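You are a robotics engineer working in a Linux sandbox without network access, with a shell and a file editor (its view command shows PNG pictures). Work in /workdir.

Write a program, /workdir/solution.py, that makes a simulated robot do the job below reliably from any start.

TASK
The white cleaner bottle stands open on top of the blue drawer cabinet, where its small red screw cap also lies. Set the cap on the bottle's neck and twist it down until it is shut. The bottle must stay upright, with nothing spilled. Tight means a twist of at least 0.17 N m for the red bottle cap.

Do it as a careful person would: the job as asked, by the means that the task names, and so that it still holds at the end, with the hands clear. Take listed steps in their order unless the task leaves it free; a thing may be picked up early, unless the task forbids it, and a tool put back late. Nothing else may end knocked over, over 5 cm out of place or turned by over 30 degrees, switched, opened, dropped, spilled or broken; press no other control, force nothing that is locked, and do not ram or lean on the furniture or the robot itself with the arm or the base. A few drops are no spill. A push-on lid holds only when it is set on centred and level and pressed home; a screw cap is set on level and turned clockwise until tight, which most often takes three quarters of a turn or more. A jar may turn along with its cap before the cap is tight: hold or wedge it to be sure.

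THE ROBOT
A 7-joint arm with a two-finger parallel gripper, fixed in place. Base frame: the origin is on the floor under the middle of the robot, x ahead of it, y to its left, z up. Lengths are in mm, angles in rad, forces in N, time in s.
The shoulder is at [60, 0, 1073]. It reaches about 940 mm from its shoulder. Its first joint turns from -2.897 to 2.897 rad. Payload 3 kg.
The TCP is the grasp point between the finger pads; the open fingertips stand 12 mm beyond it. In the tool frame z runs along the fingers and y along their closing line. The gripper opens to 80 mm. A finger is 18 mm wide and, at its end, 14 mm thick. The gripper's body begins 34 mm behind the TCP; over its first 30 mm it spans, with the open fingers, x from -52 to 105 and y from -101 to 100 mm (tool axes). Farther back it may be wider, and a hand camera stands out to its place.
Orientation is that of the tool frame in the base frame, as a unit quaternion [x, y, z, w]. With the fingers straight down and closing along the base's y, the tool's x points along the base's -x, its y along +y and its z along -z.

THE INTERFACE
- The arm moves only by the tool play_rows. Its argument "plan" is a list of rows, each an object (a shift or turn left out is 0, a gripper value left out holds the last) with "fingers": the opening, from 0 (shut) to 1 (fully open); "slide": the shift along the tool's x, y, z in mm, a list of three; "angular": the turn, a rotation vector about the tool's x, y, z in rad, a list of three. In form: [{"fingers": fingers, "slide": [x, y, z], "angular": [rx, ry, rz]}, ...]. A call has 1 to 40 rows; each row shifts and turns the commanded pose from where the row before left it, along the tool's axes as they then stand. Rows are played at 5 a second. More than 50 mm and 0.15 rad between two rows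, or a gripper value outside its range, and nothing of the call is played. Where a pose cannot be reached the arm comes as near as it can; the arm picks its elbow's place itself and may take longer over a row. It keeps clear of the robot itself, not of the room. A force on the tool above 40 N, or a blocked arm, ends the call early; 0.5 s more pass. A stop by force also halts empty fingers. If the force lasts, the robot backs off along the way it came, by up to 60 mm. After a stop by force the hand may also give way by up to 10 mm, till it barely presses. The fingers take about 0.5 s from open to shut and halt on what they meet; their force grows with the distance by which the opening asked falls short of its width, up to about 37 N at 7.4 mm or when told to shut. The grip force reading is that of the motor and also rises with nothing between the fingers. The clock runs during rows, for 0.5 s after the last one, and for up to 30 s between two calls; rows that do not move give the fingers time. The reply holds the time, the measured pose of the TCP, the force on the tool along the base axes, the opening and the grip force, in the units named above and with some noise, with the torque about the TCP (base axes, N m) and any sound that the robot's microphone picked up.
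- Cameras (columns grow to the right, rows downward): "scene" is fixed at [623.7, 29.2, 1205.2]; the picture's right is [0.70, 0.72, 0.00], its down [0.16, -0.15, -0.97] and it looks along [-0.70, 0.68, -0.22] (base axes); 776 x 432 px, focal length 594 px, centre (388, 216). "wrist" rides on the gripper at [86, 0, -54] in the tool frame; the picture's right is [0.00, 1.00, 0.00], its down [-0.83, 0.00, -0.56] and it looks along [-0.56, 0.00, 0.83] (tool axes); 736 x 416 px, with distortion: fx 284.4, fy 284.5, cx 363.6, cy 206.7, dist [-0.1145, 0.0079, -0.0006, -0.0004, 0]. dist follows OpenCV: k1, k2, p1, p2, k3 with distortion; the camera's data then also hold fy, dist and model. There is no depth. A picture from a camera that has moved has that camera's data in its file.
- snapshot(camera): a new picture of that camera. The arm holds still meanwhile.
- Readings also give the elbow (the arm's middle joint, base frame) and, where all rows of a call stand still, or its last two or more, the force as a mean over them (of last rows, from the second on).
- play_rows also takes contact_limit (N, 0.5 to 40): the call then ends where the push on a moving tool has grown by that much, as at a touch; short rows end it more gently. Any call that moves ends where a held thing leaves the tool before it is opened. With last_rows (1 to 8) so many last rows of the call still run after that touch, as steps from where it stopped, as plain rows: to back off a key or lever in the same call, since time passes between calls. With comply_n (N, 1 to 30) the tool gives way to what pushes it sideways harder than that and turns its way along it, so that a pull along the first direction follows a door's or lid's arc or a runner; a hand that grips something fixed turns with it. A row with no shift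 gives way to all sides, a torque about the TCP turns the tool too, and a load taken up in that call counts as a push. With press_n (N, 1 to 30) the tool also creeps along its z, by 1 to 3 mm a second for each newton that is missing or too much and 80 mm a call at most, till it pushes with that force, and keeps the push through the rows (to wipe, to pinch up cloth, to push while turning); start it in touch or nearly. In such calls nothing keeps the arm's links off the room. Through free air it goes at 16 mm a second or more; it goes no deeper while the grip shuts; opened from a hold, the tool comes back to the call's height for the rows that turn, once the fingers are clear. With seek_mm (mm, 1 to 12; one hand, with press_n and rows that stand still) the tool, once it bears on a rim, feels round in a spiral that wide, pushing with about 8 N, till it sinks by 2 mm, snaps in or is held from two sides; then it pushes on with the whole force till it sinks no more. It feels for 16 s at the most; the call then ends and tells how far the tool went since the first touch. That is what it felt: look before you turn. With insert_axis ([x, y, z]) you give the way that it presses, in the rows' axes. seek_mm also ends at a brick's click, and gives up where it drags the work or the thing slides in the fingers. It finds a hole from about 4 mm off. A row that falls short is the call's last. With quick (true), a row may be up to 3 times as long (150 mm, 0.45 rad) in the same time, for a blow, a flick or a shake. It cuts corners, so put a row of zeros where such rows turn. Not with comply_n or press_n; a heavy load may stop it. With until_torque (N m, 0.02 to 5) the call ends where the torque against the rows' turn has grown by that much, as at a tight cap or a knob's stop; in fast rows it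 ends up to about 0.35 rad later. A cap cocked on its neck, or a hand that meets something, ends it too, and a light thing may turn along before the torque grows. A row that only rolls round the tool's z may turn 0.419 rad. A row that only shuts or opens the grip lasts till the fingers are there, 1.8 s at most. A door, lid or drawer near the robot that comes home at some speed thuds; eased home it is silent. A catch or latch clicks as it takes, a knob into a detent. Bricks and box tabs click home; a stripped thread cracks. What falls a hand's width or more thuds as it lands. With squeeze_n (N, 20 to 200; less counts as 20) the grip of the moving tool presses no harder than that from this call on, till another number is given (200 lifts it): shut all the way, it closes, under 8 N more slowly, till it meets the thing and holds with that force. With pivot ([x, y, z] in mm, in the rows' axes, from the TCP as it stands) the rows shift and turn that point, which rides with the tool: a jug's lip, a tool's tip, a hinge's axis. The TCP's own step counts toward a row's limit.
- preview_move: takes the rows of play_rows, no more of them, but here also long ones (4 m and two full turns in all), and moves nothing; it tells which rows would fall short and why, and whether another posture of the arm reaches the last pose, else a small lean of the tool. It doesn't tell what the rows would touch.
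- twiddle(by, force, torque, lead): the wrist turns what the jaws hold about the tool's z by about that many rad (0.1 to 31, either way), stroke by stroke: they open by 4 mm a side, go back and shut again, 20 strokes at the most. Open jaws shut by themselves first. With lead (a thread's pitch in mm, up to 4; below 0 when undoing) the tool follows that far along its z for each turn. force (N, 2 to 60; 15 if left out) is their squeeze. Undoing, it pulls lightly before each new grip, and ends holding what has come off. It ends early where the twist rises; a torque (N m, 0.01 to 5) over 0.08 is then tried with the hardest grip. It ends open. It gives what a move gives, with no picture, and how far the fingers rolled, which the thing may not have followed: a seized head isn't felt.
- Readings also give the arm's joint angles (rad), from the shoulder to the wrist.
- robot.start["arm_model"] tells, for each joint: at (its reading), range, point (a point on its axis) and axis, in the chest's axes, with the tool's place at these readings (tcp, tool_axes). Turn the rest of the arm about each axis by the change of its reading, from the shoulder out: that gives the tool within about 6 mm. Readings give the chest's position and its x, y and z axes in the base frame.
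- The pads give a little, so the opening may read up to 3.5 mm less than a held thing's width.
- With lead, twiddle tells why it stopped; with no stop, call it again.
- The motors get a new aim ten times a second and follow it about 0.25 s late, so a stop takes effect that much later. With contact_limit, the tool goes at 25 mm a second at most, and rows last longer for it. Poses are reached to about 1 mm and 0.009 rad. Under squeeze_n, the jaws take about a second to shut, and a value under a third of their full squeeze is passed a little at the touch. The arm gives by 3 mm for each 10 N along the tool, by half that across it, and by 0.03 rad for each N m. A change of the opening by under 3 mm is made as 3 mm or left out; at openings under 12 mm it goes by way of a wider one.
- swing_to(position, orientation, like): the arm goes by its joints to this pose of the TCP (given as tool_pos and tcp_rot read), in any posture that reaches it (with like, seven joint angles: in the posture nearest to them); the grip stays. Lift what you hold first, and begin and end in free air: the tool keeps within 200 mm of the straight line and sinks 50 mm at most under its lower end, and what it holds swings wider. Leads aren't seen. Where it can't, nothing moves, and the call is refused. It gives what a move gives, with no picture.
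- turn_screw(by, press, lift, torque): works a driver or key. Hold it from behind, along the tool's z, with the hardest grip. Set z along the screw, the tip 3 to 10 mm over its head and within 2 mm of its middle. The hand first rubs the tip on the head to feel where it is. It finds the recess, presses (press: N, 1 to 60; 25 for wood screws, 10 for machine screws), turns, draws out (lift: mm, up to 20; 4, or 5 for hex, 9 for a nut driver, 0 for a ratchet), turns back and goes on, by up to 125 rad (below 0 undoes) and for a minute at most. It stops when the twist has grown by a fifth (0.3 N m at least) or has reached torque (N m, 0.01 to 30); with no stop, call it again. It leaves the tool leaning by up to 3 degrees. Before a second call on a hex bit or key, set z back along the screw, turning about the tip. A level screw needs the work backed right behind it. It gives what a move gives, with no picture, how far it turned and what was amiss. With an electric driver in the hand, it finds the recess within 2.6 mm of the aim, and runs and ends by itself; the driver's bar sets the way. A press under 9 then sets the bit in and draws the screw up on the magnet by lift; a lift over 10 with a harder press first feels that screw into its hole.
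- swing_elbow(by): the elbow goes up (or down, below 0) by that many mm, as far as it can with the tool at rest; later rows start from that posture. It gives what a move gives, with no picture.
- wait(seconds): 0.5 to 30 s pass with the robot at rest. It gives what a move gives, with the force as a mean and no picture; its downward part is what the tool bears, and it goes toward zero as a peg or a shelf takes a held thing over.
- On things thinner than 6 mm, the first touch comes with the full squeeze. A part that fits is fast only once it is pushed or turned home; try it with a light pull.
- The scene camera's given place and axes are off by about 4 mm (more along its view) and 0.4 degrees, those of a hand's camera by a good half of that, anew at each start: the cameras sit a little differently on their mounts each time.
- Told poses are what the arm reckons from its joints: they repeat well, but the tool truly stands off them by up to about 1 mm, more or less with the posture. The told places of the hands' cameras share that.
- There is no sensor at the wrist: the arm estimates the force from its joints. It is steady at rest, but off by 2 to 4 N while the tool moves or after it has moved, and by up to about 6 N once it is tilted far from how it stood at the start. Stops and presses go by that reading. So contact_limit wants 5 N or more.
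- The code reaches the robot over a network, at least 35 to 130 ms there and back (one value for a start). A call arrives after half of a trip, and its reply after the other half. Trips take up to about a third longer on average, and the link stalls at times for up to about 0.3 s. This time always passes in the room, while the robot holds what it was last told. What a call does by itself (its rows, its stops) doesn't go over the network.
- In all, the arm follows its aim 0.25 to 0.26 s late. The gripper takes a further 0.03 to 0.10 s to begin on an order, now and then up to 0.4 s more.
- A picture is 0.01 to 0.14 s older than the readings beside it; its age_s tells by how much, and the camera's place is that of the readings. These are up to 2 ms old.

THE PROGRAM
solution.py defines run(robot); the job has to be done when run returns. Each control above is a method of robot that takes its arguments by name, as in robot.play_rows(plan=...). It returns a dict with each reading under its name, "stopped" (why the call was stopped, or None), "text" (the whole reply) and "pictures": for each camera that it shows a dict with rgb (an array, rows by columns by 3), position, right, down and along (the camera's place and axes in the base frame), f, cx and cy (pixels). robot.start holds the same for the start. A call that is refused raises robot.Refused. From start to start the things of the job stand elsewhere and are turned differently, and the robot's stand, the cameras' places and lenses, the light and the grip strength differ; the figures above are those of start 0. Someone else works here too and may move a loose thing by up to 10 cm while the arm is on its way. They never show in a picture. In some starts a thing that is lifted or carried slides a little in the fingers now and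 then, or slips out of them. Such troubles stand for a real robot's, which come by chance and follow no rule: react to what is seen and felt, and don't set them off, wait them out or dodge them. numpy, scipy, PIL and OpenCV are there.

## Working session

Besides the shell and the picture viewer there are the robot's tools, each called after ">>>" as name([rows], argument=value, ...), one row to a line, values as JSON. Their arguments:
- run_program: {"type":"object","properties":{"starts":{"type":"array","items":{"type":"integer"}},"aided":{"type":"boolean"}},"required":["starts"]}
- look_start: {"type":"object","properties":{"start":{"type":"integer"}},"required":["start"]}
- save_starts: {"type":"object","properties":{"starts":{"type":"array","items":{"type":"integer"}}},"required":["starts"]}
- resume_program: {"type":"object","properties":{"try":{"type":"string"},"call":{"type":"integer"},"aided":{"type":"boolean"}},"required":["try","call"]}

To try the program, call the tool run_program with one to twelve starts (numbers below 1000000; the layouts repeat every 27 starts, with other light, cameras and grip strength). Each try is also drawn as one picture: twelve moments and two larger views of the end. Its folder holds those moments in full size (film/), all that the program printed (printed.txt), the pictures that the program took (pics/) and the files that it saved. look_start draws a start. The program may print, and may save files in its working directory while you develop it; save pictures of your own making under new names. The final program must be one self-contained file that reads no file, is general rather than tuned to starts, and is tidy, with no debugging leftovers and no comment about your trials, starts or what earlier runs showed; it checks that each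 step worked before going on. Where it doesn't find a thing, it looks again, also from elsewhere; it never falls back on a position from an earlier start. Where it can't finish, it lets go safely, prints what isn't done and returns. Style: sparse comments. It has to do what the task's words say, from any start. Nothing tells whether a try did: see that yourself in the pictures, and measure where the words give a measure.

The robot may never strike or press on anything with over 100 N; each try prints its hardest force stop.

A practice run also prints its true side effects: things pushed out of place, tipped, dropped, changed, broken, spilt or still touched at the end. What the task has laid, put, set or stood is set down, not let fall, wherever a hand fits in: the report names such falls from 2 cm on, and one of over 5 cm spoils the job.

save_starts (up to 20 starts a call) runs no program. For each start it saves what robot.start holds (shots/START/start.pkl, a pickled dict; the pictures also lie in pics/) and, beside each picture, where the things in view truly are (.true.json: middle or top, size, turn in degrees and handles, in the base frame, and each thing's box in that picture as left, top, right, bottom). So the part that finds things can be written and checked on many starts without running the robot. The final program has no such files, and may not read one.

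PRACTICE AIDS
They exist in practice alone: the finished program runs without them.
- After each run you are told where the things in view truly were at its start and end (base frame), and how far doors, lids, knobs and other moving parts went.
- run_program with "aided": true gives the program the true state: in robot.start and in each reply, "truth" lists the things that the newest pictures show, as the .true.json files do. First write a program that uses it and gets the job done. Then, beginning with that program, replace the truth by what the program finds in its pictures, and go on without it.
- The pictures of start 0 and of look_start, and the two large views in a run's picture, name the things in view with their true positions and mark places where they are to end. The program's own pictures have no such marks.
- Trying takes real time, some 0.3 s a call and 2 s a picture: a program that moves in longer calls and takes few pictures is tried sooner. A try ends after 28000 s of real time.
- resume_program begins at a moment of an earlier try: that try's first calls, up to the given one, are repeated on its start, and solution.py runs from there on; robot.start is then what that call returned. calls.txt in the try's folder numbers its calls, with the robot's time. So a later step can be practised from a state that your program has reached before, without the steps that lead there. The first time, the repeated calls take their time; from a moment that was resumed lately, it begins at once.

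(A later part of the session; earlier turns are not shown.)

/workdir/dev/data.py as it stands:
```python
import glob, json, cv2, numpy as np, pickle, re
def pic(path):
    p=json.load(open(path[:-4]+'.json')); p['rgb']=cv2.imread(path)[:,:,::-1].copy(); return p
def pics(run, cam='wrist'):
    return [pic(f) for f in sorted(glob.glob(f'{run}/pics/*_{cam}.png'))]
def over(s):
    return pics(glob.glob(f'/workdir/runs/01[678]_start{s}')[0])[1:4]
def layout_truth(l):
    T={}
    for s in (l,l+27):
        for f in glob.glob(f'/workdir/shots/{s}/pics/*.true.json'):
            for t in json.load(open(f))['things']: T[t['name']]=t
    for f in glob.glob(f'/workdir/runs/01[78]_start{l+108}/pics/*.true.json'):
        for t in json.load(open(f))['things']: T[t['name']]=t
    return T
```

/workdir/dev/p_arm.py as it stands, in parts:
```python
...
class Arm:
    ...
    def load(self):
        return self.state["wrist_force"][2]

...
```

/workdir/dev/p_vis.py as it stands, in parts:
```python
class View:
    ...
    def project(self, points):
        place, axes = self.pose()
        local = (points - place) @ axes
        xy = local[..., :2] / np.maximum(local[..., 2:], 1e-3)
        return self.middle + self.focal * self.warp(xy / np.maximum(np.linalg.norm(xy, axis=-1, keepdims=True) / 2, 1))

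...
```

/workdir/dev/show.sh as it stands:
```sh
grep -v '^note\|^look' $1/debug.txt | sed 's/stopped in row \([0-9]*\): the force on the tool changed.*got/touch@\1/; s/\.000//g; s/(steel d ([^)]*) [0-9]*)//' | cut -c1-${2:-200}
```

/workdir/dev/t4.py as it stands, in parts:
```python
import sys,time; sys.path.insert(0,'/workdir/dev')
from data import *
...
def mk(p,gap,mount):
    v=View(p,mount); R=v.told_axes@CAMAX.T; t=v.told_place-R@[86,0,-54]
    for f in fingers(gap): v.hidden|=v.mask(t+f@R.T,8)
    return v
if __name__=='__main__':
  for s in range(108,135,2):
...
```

```bash
cd /workdir && sh dev/show.sh runs/021_start24 190 | grep  '^held\|^SLIP\|^hold None\|^NEW\|^gauge\|^grasp' -A1 | grep -v '^--\|^settle' | sed -n 18,120p | cut -c1-150
```

```text
NEW THING (15 16) [411.69, 731.2, 808.0] None
dish [294.11, 487.3, 850.0] 0.243
grasp option 17.109 ([411.69, 731.18, 815.76] 4.664 -0.244) 34.269 (4.085 1.500)
PIC 105.800 ([412.1, 731.4, 1000.4] 4.660 -0.245) -0.419 ()
held [2.92, -0.659, 8.204, -0.245] [0.071] 0.301 ([-0.125, -0.33, 0.132, 0.002] 0.148) 29
PIC 123.600 ([338.0, 384.3, 999.9] 4.085 -0.242) 0.002 ((cleaner (337 383 874) 0) (red bot (338 384 987) 180) )
SLIP [-1.333, 0.172, 4.706, 0.018]
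PIC 125.100 ([336.6, 382.8, 987.1] 4.091 -0.224) -0.007 ((cleaner (337 383 874) 0) (red bot (336 383 974) 179) )
SLIP [0.786, -0.028, 3.776, -0.013]
on rim ([-0.211, -0.299, 0.163] [1.23, -0.16, 24.7] 0.201 0.395)
SLIP [-0.13, 0.042, 2.185, -0.011]
on rim ([-0.148, -0.187, 0.107] [-2.34, -1.78, 24.7] 0.328 0.365)
NEW THING (15 16) [465.02, 673.91, 808.0] None
dish [294.11, 492.95, 850.0] 0.248
grasp option 14.491 ([465.05, 673.9, 814.97] 4.571 -0.140) 39.191 (4.085 1.500)
PIC 278.300 ([464.5, 673.5, 1000.2] 4.566 -0.137) -0.353 ()
held [0.84, -0.337, 6.907, -0.138] [0.011] 0.311 ([0.016, -0.487, -0.007, 0.002] 0.207) 28.800
PIC 296.400 ([338.0, 382.7, 999.0] 4.088 -0.133) -0.030 ((cleaner (337 383 874) 0) (red bot (337 382 990) 179) )
SLIP [-0.596, 0.128, 1.518, -0.013]
PIC 299.500 ([336.5, 382.8, 970.1] 4.082 -0.151) -0.023 ((cleaner (337 383 874) 0) (red bot (336 383 961) 180) )
SLIP [-0.45, -0.001, 3.229, 0.006]
on rim ([-0.396, -0.577, 0.411] [0.75, 0.51, 24.7] 0.206 0.365)
SLIP [-1.158, 0.065, 1.065, -0.0]
on rim ([-0.763, -1.049, 0.781] [0.7, 0.02, 24.7] 0.185 0.454)
SLIP [-1.379, -0.069, 0.827, 0.002]
on rim ([-0.696, -0.994, 0.719] [0.46, -0.77, 24.7] 0.126 0.475)
SLIP [-1.391, 0.088, 0.801, 0.001]
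on rim ([-0.605, -0.816, 0.579] [2.67, 2.73, 24.7] 0.130 0.458)
SLIP [-1.378, -0.039, 0.992, -0.003]
on rim ([-0.515, -0.706, 0.493] [-1.09, -1.41, 24.7] 0.106 0.475)
SLIP [-1.489, 0.444, 1.054, -0.001]
on rim ([-0.653, -0.848, 0.625] [-0.61, -1.23, 24.7] 0.122 0.468)
SLIP [-1.12, -0.486, 1.11, 0.004]
on rim ([-0.958, -1.37, 1.029] [-1.3, -2.87, 24.7] 0.188 0.476)
SLIP [-1.608, 0.066, 0.591, -0.003]
on rim ([-0.574, -0.781, 0.551] [2.47, 1.24, 24.7] 0.114 0.465)
NEW THING (15 16) [468.77, 677.9, 808.0] None
dish [311.08, 470.33, 850.0] 0.241
grasp option 14.491 ([468.82, 677.91, 814.97] 4.570 -0.140) 39.191 (4.085 1.500)
PIC 448.100 ([468.8, 677.5, 1000.3] 4.566 -0.136) -0.321 ((cleaner (337 383 874) 0) (red bot (468 677 808) 180) )
held [0.91, -0.212, 7.454, -0.14] [-0.033] 0.218 ([-0.117, -0.656, -0.463, 0.006] 0.231) 28.800
PIC 466.700 ([336.5, 383.0, 1000.6] 4.086 -0.135) -0.063 ((cleaner (337 383 874) 0) (red bot (336 383 992) 180) )
SLIP [-1.94, 0.063, 2.314, 0.026]
PIC 470 ([335.5, 382.1, 970.5] 4.088 -0.114) -0.044 ((cleaner (337 383 874) 0) (red bot (335 382 962) 179) )
SLIP [-1.21, -0.152, 1.381, -0.011]
on rim ([-1.183, -1.689, 1.241] [-0.11, -2.32, 24.7] 0.099 0.535)
SLIP [-1.864, -0.023, 0.808, -0.003]
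on rim ([-0.762, -1.086, 0.762] [2.12, 2.44, 24.7] 0.174 0.421)
SLIP [-1.351, 0.08, 0.83, -0.009]
on rim ([-0.702, -0.916, 0.648] [2.11, 0.86, 24.7] 0.127 0.434)
SLIP [-1.098, 0.036, 1.061, 0.008]
on rim ([-0.804, -1.099, 0.797] [-1.41, -1.65, 24.7] 0.228 0.375)
SLIP [-1.366, 0.075, 1.18, -0.009]
on rim ([-0.847, -1.106, 0.793] [-0.87, 0.93, 24.7] 0.171 0.443)
SLIP [-1.317, -0.075, 0.872, 0.008]
on rim ([-0.788, -1.089, 0.785] [2.03, 0.56, 24.7] 0.224 0.378)
NEW THING (15 16) [465.48, 673.54, 808.0] None
dish [299.77, 492.95, 850.0] 0.247
grasp option 14.491 ([465.48, 673.51, 814.97] 4.570 -0.140) 39.191 (4.085 1.500)
PIC 613.800 ([465.8, 673.5, 999.5] 4.573 -0.140) -0.305 ((cleaner (337 383 874) 0) (red bot (464 673 808) 180) )
held [1.348, 0.132, 6.672, -0.138] [0.117] 0.331 ([0.051, -1.31, -0.803, 0.005] 0.232) 28.600
PIC 633 ([337.9, 384.1, 999.9] 4.089 -0.135) -0.084 ((cleaner (337 383 874) 0) (red bot (337 383 994) 180) )
SLIP [-0.697, -0.119, 2.438, 0.012]
on rim ([-0.152, -0.293, 0.218] [2.3, 0.97, 24.7] 0.279 0.310)
SLIP [-0.062, -0.098, 3.286, 0.005]
on rim ([-0.468, -0.692, 0.54] [1.37, 0.4, 24.7] 0.143 0.414)
SLIP [-1.295, -0.065, 0.797, 0.003]
on rim ([-0.493, -0.7, 0.534] [-0.42, -1.0, 24.7] 0.110 0.457)
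NEW THING (15 16) [462.11, 667.16, 808.0] None
dish [311.08, 470.33, 850.0] 0.241
grasp option 13.291 ([462.12, 667.15, 814.97] 2.770 -0.140) 39.191 (4.085 1.500)
PIC 792.100 ([461.3, 666.3, 999.9] 2.771 -0.134) 1.494 ((cleaner (337 384 874) 0) (red bot (461 667 808) 180) )
held [1.217, -0.454, 6.768, -0.144] [0.125] 0.473 ([-0.241, 0.682, -0.705, 0.003] 0.174) 28.800
PIC 812.100 ([339.2, 383.3, 999.9] 4.087 -0.138) -0.054 ((cleaner (337 384 874) 0) (red bot (339 383 994) 179) )
NEW THING (15 16) [464.76, 673.08, 808.0] None
dish [260.17, 487.3, 850.0] 0.188
grasp option 14.491 ([464.79, 673.05, 814.97] 4.571 -0.140) 39.191 (4.085 1.500)
PIC 956.200 ([465.2, 672.6, 999.0] 4.569 -0.135) -0.305 ((cleaner (337 384 874) 0) (red bot (464 672 808) 180) )
held [1.314, 0.414, 7.425, -0.141] [0.102] 0.346 ([-0.017, -1.412, -0.173, 0.005] 0.257) 28.800
PIC 976.200 ([337.0, 384.7, 999.1] 4.082 -0.139) -0.063 ((cleaner (337 384 874) 0) (red bot (336 384 992) 180) )
SLIP [-0.409, 0.024, 3.057, 0.013]
on rim ([-0.017, -0.043, 0.08] [1.2, 0.45, 24.7] 0.285 0.246)
NEW THING (15 16) [465.78, 673.34, 808.0] None
dish [311.08, 470.33, 850.0] 0.240
grasp option 14.491 ([465.78, 673.3, 814.97] 4.570 -0.140) 39.191 (4.085 1.500)
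PIC 1135.200 ([466.5, 672.4, 1000.4] 4.564 -0.133) -0.290 ((cleaner (337 384 874) 0) (red bot (464 673 808) 180) )
held [1.69, -0.009, 7.644, -0.141] [0.077] 0.335 ([-0.233, -1.081, -0.37, 0.001] 0.240) 28.800
PIC 1156.400 ([336.3, 385.3, 1000.0] 4.082 -0.137) -0.065 ((cleaner (337 384 874) 0) (red bot (335 384 993) 180) )
NEW THING (15 16) [443.65, 633.08, 808.0] None
dish [311.08, 470.33, 850.0] 0.239
grasp option 12.691 ([443.68, 633.08, 814.97] 5.768 -0.140) 39.191 (4.085 1.500)
PIC 1330 ([443.4, 632.0, 1000.3] 5.764 -0.139) -1.459 ((cleaner (337 384 874) 0) (red bot (443 633 808) 0) )
held [1.103, 0.342, 7.758, -0.138] [0.077] 0.359 ([-0.106, -0.9, -0.33, 0.002] 0.202) 29
PIC 1353.700 ([338.4, 383.7, 1000.4] 4.080 -0.137) -0.108 ((cleaner (337 384 874) 0) (red bot (338 384 993) 0) )
SLIP [-1.681, -0.023, 0.145, -0.005]
PIC 1356.600 ([335.9, 382.7, 981.5] 4.089 -0.141) -0.113 ((cleaner (337 384 874) 0) (red bot (336 384 974) 0) )
SLIP [-1.251, -0.02, 0.891, 0.034]
PIC 1359.500 ([335.9, 381.9, 969.2] 4.087 -0.107) -0.075 ((cleaner (337 384 874) 0) (red bot (336 383 962) 2) )
gauge 0.030 (-0.800 0.700 32.300)
twist 0 -11.400 None [-0.2, -0.1, 11.7] [0.001, -0.001] (2.900 2.700 7.900) (0.260 -0.050 -0.050) 28.600 25.800 None
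gauge 0.240 (1.600 1 31.200)
twist 0.230 1.500 None [0.87, 0.42, 11.1] [0.002, 0.002] (1.400 -0.700 36.100) (-0.050 0.100 0.220) 28.600 25.500 None
gauge 0.240 (0.800 -0.200 32.900)
```

View /workdir/runs/021_start24/film.png

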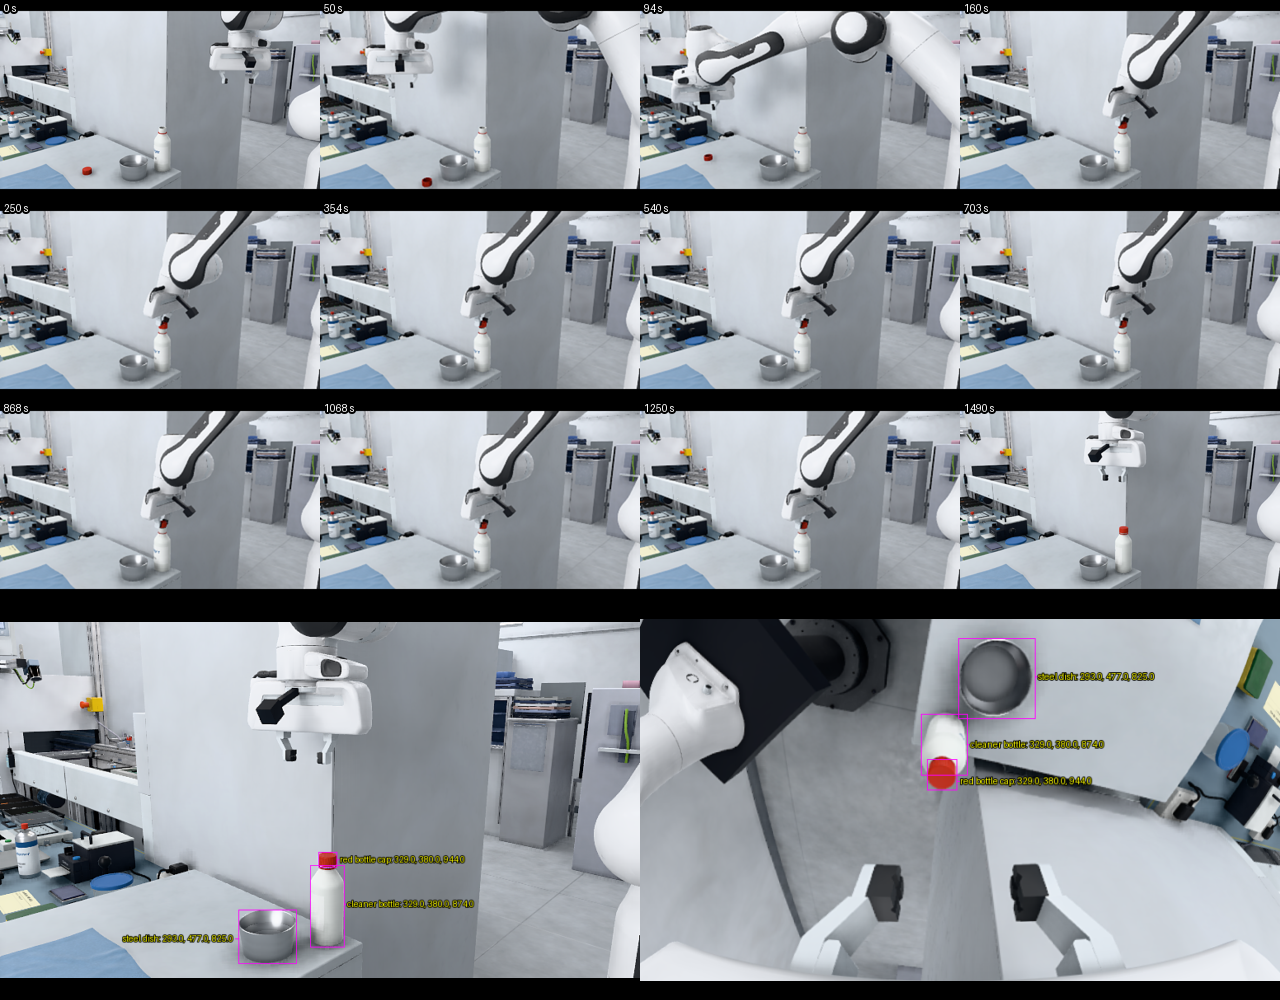

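```bash
cd /workdir && ls runs/021_start24/pics | grep png | head -32 | tr '\n' ' '; python - <<'EOF'
import sys; sys.path.insert(0,'dev')
from t4 import *
import glob
def sheet(run, idx):
    fs=sorted(glob.glob(f'runs/{run}/pics/*_wrist.png'))
    out=[]
    for i in idx:
        f=fs[i]; p=pic(f); v=mk(p,48,np.zeros(6))
        try: T=[t for t in json.load(open(f[:-4]+'.true.json'))['things'] if 'cap' in t['name']]
        except Exception as e: T=[]
        if T: x,y=v.project(np.array(T[0]['centre'],float)).astype(int); d=np.linalg.norm(np.array(T[0]['centre'])-v.told_place)
        else:
            y,x=np.unravel_index(cv2.blur(v.red,(9,9)).argmax(),v.red.shape); d=150
        h=int(284*26/d)
        im=cv2.copyMakeBorder(p['rgb'][:,:,::-1],100,100,100,100,0)[y+100-h:y+100+h,x+100-h:x+100+h]
        out.append(cv2.resize(im,(240,240),interpolation=cv2.INTER_CUBIC))
    return out
a=sheet('021_start24',[4,7,8,9,10,11,13,14,15,16,17,18,19,20,21,22,23,24,25,26,27])
cv2.imwrite('/tmp/a.png',np.vstack([np.hstack(a[i:i+7]) for i in (0,7,14)]))
EOF
```

```text
000_scene.png 000_wrist.png 004_wrist.png 007_wrist.png 009_wrist.png 012_wrist.png 014_wrist.png 017_wrist.png 022_wrist.png 025_wrist.png 027_wrist.png 030_wrist.png 033_wrist.png 038_wrist.png 040_wrist.png 045_wrist.png 048_wrist.png 050_wrist.png 052_wrist.png 057_wrist.png 067_wrist.png 071_wrist.png 074_wrist.png 076_wrist.png 078_wrist.png 082_wrist.png 084_wrist.png 086_wrist.png 091_wrist.png 096_wrist.png 1013_wrist.png 101_wrist.png 
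```

```bash
cd /workdir && cat > dev/crops.py <<'EOF'
import sys; sys.path.insert(0,'/workdir/dev')
from t4 import *
import glob,os
def files(run): return sorted(glob.glob(f'/workdir/runs/{run}/pics/*_wrist.png'),key=lambda f:int(os.path.basename(f).split('_')[0]))
def captruth(f):
    try: T=[t for t in json.load(open(f[:-4]+'.true.json'))['things'] if 'cap' in t['name']]
    except Exception as e: T=[]
    return T[0] if T else None
def sheet(run, idx,size=240):
    fs=files(run); out=[]
    for i in idx:
        f=fs[i]; p=pic(f); v=mk(p,48,np.zeros(6)); T=captruth(f)
        if T: x,y=v.project(np.array(T['centre'],float)).astype(int); d=np.linalg.norm(np.array(T['centre'])-v.told_place)
        else:
            y,x=np.unravel_index(cv2.blur(v.red,(9,9)).argmax(),v.red.shape); d=150
        h=int(284*26/d)
        im=cv2.copyMakeBorder(p['rgb'][:,:,::-1],100,100,100,100,0)[y+100-h:y+100+h,x+100-h:x+100+h]
        im=cv2.resize(im,(size,size),interpolation=cv2.INTER_CUBIC)
        cv2.putText(im,os.path.basename(f)[:4]+(f" t{T.get('tilt')}" if T else ''),(3,14),0,0.5,(0,255,0)); out.append(im)
    return out
def save(a,n=7,path='/tmp/a.png'):
    a=a+[a[0]*0]*(-len(a)%n); cv2.imwrite(path,np.vstack([np.hstack(a[i:i+n]) for i in range(0,len(a),n)]))
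if __name__=='__main__':
    save(sheet(sys.argv[1],eval(sys.argv[2])))
EOF
python dev/crops.py 021_start24 "[4,7,8,9,10,11,12,13,14,15,16,17,18,19,20,21,22,23,24,25,26]"; cat runs/021_start24/pics/045_wrist.true.json | head -c 1500
```

```text
cat: runs/021_start24/pics/045_wrist.true.json: No such file or directory
```

View /tmp/a.png

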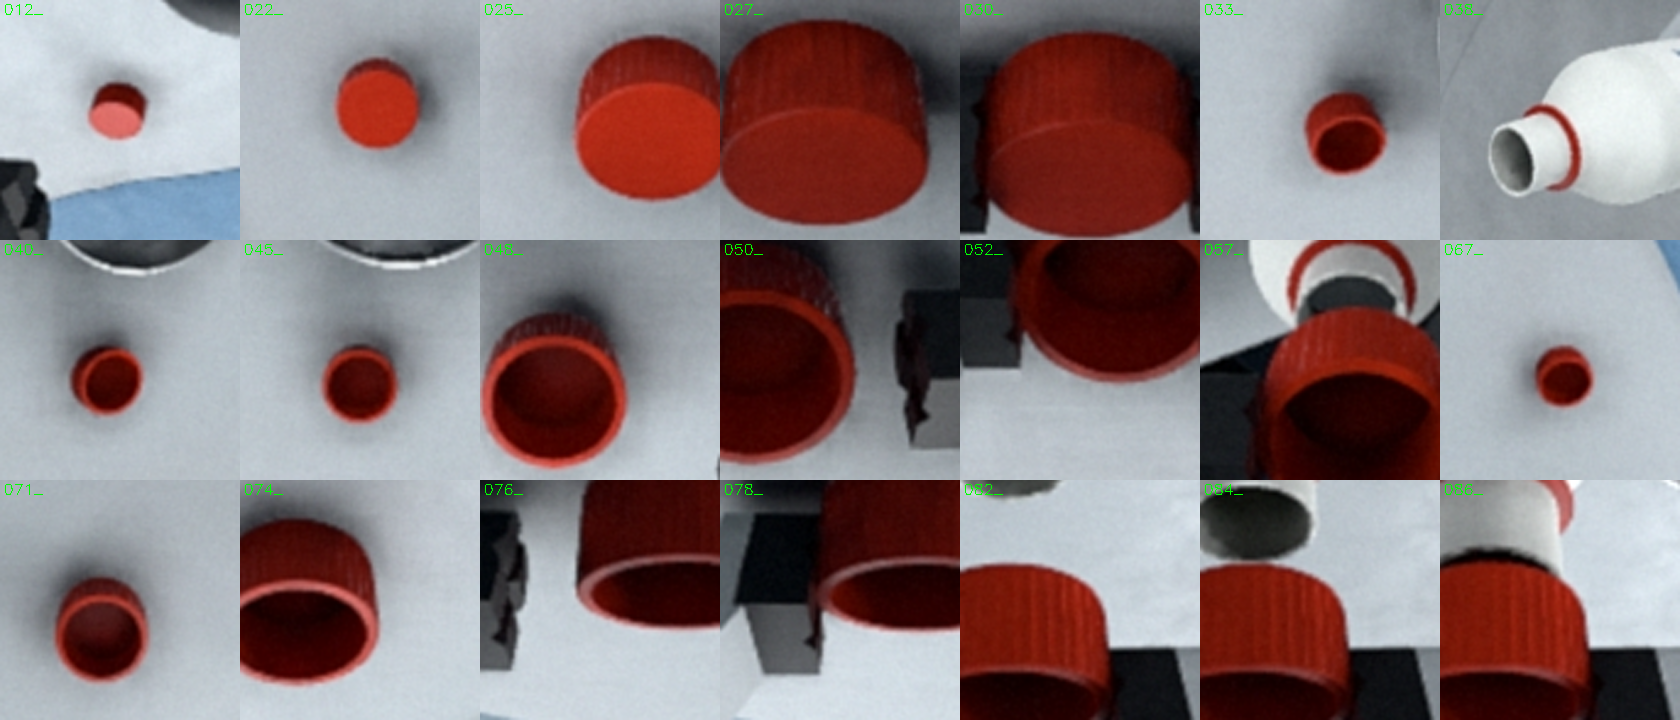

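```bash
cd /workdir && for s in 24 26 17; do echo == $s; sh dev/show.sh runs/021_start$s 190 | grep '^twist\|^gauge\|^inspect\|^touch\|^on rim\|^held' | tail -n 33 | sed 's/ None$//' | cut -c1-135; done
```

```text
== 24
on rim ([-0.786, -1.21, 0.825] [-0.17, -0.39, 24.7] 0.062 0.540)
touch [0.44, 0.607, 0.0] [0.78, 0.8, 15.29] (0.800 0.100 -1.200) touch@10
twist 0 0 10 [0.43, 0.58, 15.21] [-0.008, -0.007] (0.900 -2.500 9.300) (0.010 0.260 -0.020) 28.600 26.200
twist 0.700 0 18 [0.17, 0.26, 14.7] [-0.006, 0.003] (-0.200 -3.900 16) (-0.160 -0.170 -0.010) 28.600 25.400
twist 0.700 0 18 [-0.1, 0.64, 14.39] [0.01, 0.004] (-1.400 -4 17.800) (-0.150 0.030 0.030) 28.600 25.500
twist 0 -5.900 None [-1.03, -0.49, 13.78] [-0.0, -0.006] (-3.100 1.200 5.100) (-0.070 -0.220 0.110) 28.600 26.100
inspect 0.471 ([-0.044, 1.084, 0.0] 0.160) ([13.69] 0.199)
twist 0.700 0 18 [0.83, 0.39, 13.19] [-0.004, -0.004] (-0.300 -3.600 16) (-0.060 0.010 0.060) 28.600 25.600
twist 0.700 0 18 [0.71, 0.87, 12.79] [0.003, 0.003] (0.400 -2.600 16.800) (-0.020 0.010 0.040) 28.600 25.500
twist 0 -5.200 None [-0.46, 0.01, 12.69] [-0.001, -0.004] (3.100 1.900 5.200) (-0.110 0.110 0.030) 28.600 25.700
inspect 0.364 ([0.591, 0.425, 0.0] 0.180) ([13.0] 0.189)
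twist 0.700 0 18 [1.1, 0.43, 12.51] [-0.009, -0.005] (-0.700 -2.600 17.600) (-0.040 0.110 0.060) 28.600 25.500
twist 0 0 28 [1.1, 1.5, 12.31] [-0.009, -0.001] (-0.700 -4.600 25.600) (0.090 0.070 -0.020) 28.600 25.400
twist 0.230 2 None [0.92, 1.13, 12.3] [0.005, 0.0] (-1.200 -3.100 30.200) (-0.040 0.130 0.040) 28.600 25.400
twist 0.230 1.800 None [0.26, 0.38, 11.6] [-0.004, -0.003] (-2.700 -0.200 35.300) (-0.070 0.140 0.080) 28.600 25.300
twist 0.230 -0.200 None [0.59, 0.22, 11.5] [0.002, -0.003] (-1.700 0.800 32.900) (-0.310 0.230 -0.020) 28.600 25.200
gauge 0.030 (-0.800 0.700 32.300)
twist 0 -11.400 None [-0.2, -0.1, 11.7] [0.001, -0.001] (2.900 2.700 7.900) (0.260 -0.050 -0.050) 28.600 25.800
twist 0 -1.600 None [-0.71, -1.2, 11.6] [0.003, 0.001] (1.900 3.100 4) (0.140 -0.160 -0.060) 28.600 25.600
inspect 0.340 ([-0.673, -0.384, 0.0] 0.161) ([11.89] 0.204)
twist 0 0 28 [1.63, 1.86, 12.7] [-0.01, -0.015] (-3.100 -3.500 28.200) (0.040 0.200 0.050) 28.800 25.400
twist 0.230 2 None [0.68, 1.16, 12.2] [-0.002, -0.0] (-2 -3.300 29.200) (-0.090 -0.010 -0.010) 28.800 25.800
twist 0.230 2 None [0.59, 0.56, 11.2] [-0.002, -0.001] (-2.800 -0.300 32.400) (-0.240 -0.040 0.200) 28.600 25.100
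twist 0.230 1 None [0.6, 1.04, 11.1] [-0.004, 0.001] (2.100 1.200 30.700) (-0.130 0.180 0.170) 28.600 25.500
gauge 0.240 (1.600 1 31.200)
twist 0.230 1.500 None [0.87, 0.42, 11.1] [0.002, 0.002] (1.400 -0.700 36.100) (-0.050 0.100 0.220) 28.600 25.500
twist 0.230 -0.500 None [0.56, -0.18, 11.2] [0.002, 0.002] (1.200 -0.300 37.300) (-0.210 0.160 0.240) 28.600 25.100
twist 0.230 -0.900 None [-1.02, -0.36, 11.3] [-0.001, -0.003] (0.900 -0.700 33.100) (-0.190 0.270 0.200) 28.600 25.500
gauge 0.240 (0.800 -0.200 32.900)
twist 0 -12.100 None [-1.52, -1.05, 11.5] [-0.001, -0.004] (3.400 3.400 6.900) (0.090 0.040 -0.060) 28.600 25.300
twist 0 -1.700 None [-1.16, -1.2, 11.4] [0.005, 0.004] (0.200 2 5.900) (0.050 -0.050 0.090) 28.600 24.600
twist 0 -1.300 None [-0.58, -0.82, 11.3] [0.008, 0.007] (0.100 0.600 1.300) (0.180 0 0.200) 28.600 25.400
inspect 0.391 ([-5.501, -2.276, 0.0] 0.200) ([11.72] 0.173)
== 26
inspect 0.477 ([0.526, -0.957, 0.0] 0.180) ([13.27] 0.330)
twist 0.700 0 18 [0.85, 0.39, 12.77] [0.001, -0.011] (2.200 -0.600 17.900) (-0.280 0.050 0.260) 29 35.500
twist 0.700 0 18 [0.0, 1.0, 12.37] [-0.01, -0.003] (4.400 -0.500 17.100) (0.190 -0.060 0.050) 29 35.400
twist 0 -5.800 None [0.41, 0.29, 12.37] [0.004, -0.003] (2.400 0.200 10.100) (0.280 -0.230 0.110) 29 34.600
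twist 0 -3 None [-0.7, -0.25, 12.47] [0.006, 0.004] (1.600 1.300 3.900) (0.280 -0.300 0.070) 29 35.300
inspect 0.383 ([0.042, -0.238, 0.0] 0.115) ([12.5] 0.378)
twist 0.530 0 18 [0.46, 0.43, 12.1] [0.001, -0.006] (0.500 -1.800 16.200) (-0.250 0.350 0.220) 28.600 35.100
twist 0 0 28 [0.88, 1.19, 12.21] [-0.002, -0.014] (0 -5.200 28.200) (-0.150 0.310 0.260) 28.600 35.700
twist 0.180 2 None [0.96, 1.44, 12.11] [-0.003, -0.007] (-0.800 -1.400 31.600) (0.080 0.040 0.060) 28.600 35.700
twist 0.180 1.300 None [1.12, 0.98, 11.9] [-0.002, -0.001] (-0.700 0.300 32.700) (-0.080 -0.190 0.240) 28.600 35.100
twist 0.180 0.900 None [0.71, 0.56, 11.8] [-0.004, -0.001] (1.500 1.700 33.100) (0.150 -0.090 0.150) 28.600 34.900
gauge 0.050 (1 1.500 33.100)
twist 0.180 0.700 None [0.24, 0.3, 11.6] [-0.001, 0.002] (3.200 -1.600 33.500) (0.430 -0.390 0.210) 28.600 35.400
twist 0.180 0.500 None [-0.82, -0.56, 11.3] [0.001, 0.004] (-0.100 -2.400 35.100) (0.260 -0.030 0.320) 28.600 35.200
twist 0.180 -0.100 None [-1.69, -0.2, 11.3] [0.003, 0.001] (-0.200 -2.800 36) (0.070 -0.110 0.370) 28.600 35.400
gauge 0.180 (-0.100 -1.800 35.400)
twist 0 -12.900 None [-1.39, -0.12, 11.3] [0.004, 0.005] (-1.900 0 16.200) (0.490 -0.270 0.220) 28.600 35.800
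twist 0 -5.200 None [-1.2, -0.7, 11.4] [0.006, 0.001] (-3.700 1.600 10.700) (0.150 0.070 0.030) 28.600 35.500
twist 0 -3 None [-0.36, -0.92, 11.4] [0.0, 0.004] (-2.400 0.600 5.800) (0.410 0.120 0.110) 28.600 35.600
inspect 0.457 ([-1.408, -0.809, 0.0] 0.103) ([11.63] 0.315)
twist 0 0 28 [0.77, 0.84, 12.2] [-0.003, -0.012] (-2.400 -3.800 28.400) (-0.010 0.020 0.270) 29 34.500
twist 0.180 2 None [-0.17, 2.09, 12.4] [-0.005, -0.008] (-1.400 0.500 29.700) (0.020 -0.020 0.430) 29 34.900
twist 0.180 2 None [1.17, 1.36, 12.1] [-0.003, -0.007] (0.100 2.500 31.600) (0.040 -0.140 0.300) 29 34.800
twist 0.180 1.300 None [0.99, -0.1, 12.0] [0.001, -0.001] (2.400 0.600 32.400) (-0.020 -0.120 0.410) 29 35.200
gauge 0.230 (1.300 1.400 33)
twist 0.180 0.800 None [-0.76, 0.18, 12.0] [-0.001, 0.002] (0.600 -2.700 37.300) (0.050 0.160 0.360) 29 35.500
twist 0.180 -1 None [-1.13, 0.51, 12.0] [0.002, -0.0] (-0.300 -0.600 33.600) (-0.060 -0.050 0.340) 29 35.300
twist 0.180 0.600 None [-0.29, -0.17, 11.8] [0.003, 0.0] (0.700 -0.600 35.700) (-0.130 -0.210 0.670) 29 34.800
gauge 0.280 (0.600 -0.200 35.600)
twist 0 -12.900 None [-0.47, -0.24, 11.8] [0.0, 0.009] (-0.500 1.800 16.900) (0.340 -0.010 0.300) 29 34.900
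twist 0 -5.400 None [-0.3, -0.55, 11.9] [0.005, 0.01] (0.600 2.400 10.100) (0.270 0.020 0.360) 29 35.200
twist 0 -2.700 None [-0.66, -1.2, 12.2] [-0.001, 0.004] (0 2.600 6.100) (-0.090 0.110 0.210) 29 35
inspect 0.478 ([-1.576, 0.108, 0.0] 0.182) ([11.62] 0.336)
== 17
held [3.833, 0.435, 8.638, -0.436] [0.054] 0.235 ([-0.037, -0.309, -0.188, 0.003] 0.140) 29
touch [0.0, 0.0, 0.0] [-0.15, 0.19, 14.72] (0.300 -1.800 1.700) touch@11
twist 0 0 10 [0.33, 0.87, 15.02] [0.002, 0.001] (0 -3.200 9.600) (-0.130 -0.040 -0.020) 29 25.800
twist 0.630 0 18 [-0.05, 0.72, 14.52] [0.0, -0.005] (0.600 -1.700 17.600) (-0.190 -0.010 0.070) 29 25.600
twist 0.630 0 18 [-0.92, 0.73, 13.72] [-0.008, -0.007] (1.200 -2.300 19.100) (-0.040 -0.030 -0.040) 29 25.900
twist 0.630 0 18 [-1.11, 0.66, 13.32] [0.0, 0.004] (0.400 -1.200 18.300) (-0.130 -0.130 -0.260) 29 25.800
twist 0 -4.900 None [-0.32, 0.19, 13.62] [0.002, -0.0] (-0.800 0.500 12.300) (-0.250 0.020 -0.320) 29 25.100
twist 0 -2.500 None [-0.04, -0.59, 13.62] [0.004, -0.002] (-0.800 0.900 5.900) (0.010 -0.030 -0.310) 29 25.700
inspect 0.328 ([0.892, 0.712, 0.0] 0.214) ([13.26] 0.336)
twist 0.630 0 18 [-0.4, 0.54, 12.96] [-0.001, -0.002] (-0.500 -3.700 19.800) (0.200 0.090 -0.070) 28.800 26
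twist 0.630 0 18 [-0.76, 0.23, 12.46] [-0.002, -0.002] (-1.200 -2.400 17.600) (0.140 -0.120 -0.210) 28.800 25.600
twist 0.630 0 18 [-1.24, 0.45, 12.06] [0.003, 0.001] (-2 -0.600 16.200) (-0.050 -0.260 -0.150) 28.800 25.900
twist 0 -4.600 None [-0.72, -0.05, 12.16] [-0.0, -0.0] (-1.600 0.800 8.800) (0.010 -0.050 -0.140) 28.800 25.700
twist 0 -1.700 None [-0.71, 0.04, 12.16] [-0.001, 0.002] (-1.300 0.900 7.400) (0.050 -0.060 -0.150) 28.800 26.100
inspect 0.363 ([1.525, 0.535, 0.0] 0.155) ([12.23] 0.433)
twist 0 0 28 [0.21, 1.67, 12.4] [0.003, -0.007] (-1 -5.600 28.400) (-0.060 0 -0.070) 28.800 25.600
twist 0.210 2 None [-0.08, 1.44, 12.1] [-0.003, -0.008] (-0.300 -5.400 31.200) (0.070 0.100 -0.260) 28.800 25.800
twist 0.210 1.300 None [-0.55, 0.19, 11.9] [0.002, -0.005] (-1 -4.400 32.900) (0.190 -0.100 0.030) 28.800 25.700
twist 0.210 0.700 None [0.22, 1.14, 11.7] [0.002, -0.001] (-3.400 -4.400 34.200) (0.220 0.050 0.080) 28.800 25.500
gauge 0.060 (-3.300 -3.800 33.400)
twist 0.210 0.500 None [-0.96, 0.61, 10.8] [-0.008, 0.001] (-2.800 -0.200 33.400) (0.090 0.040 0.080) 28.800 25.500
twist 0.210 0.600 None [1.11, 0.85, 10.6] [0.004, -0.005] (-0.700 4.600 31.100) (0.070 0.100 -0.020) 28.500 25.200
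twist 0.210 1.400 None [1.72, 0.0, 10.4] [-0.003, 0.002] (1.200 1.200 33.900) (0.180 0.090 0.180) 28.500 25.500
gauge 0.200 (0.800 0.800 34.100)
twist 0.210 0.400 None [0.27, -0.37, 10.5] [-0.003, 0.001] (1 -2.100 37.200) (0.190 0 0.350) 28.500 25.300
twist 0.210 -0.900 None [-0.11, 0.06, 10.5] [0.002, -0.0] (1.400 -0.500 33.900) (0.200 -0.280 0.150) 28.500 25.600
twist 0.210 0.400 None [-0.02, 0.19, 10.5] [-0.0, -0.001] (0.200 -1.500 36.100) (0.180 -0.420 0.270) 28.500 25.600
gauge 0.210 (0.100 -1.400 36.400)
twist 0 -12.400 None [-0.14, -0.71, 10.6] [0.002, 0.0] (0.600 2.600 16.600) (0.480 -0.360 0.060) 28.500 25.500
twist 0 -4.500 None [-0.46, -1.06, 10.6] [0.005, 0.008] (0 -0.300 8.800) (0.380 -0.090 0.040) 28.500 25.300
twist 0 -1.400 None [-0.72, -1.05, 10.6] [-0.0, 0.006] (-0.200 0 6.700) (0.160 -0.050 0.010) 28.500 25.400
inspect 0.323 ([4.823, -2.414, 0.0] 0.153) ([11.35] 0.348)
```

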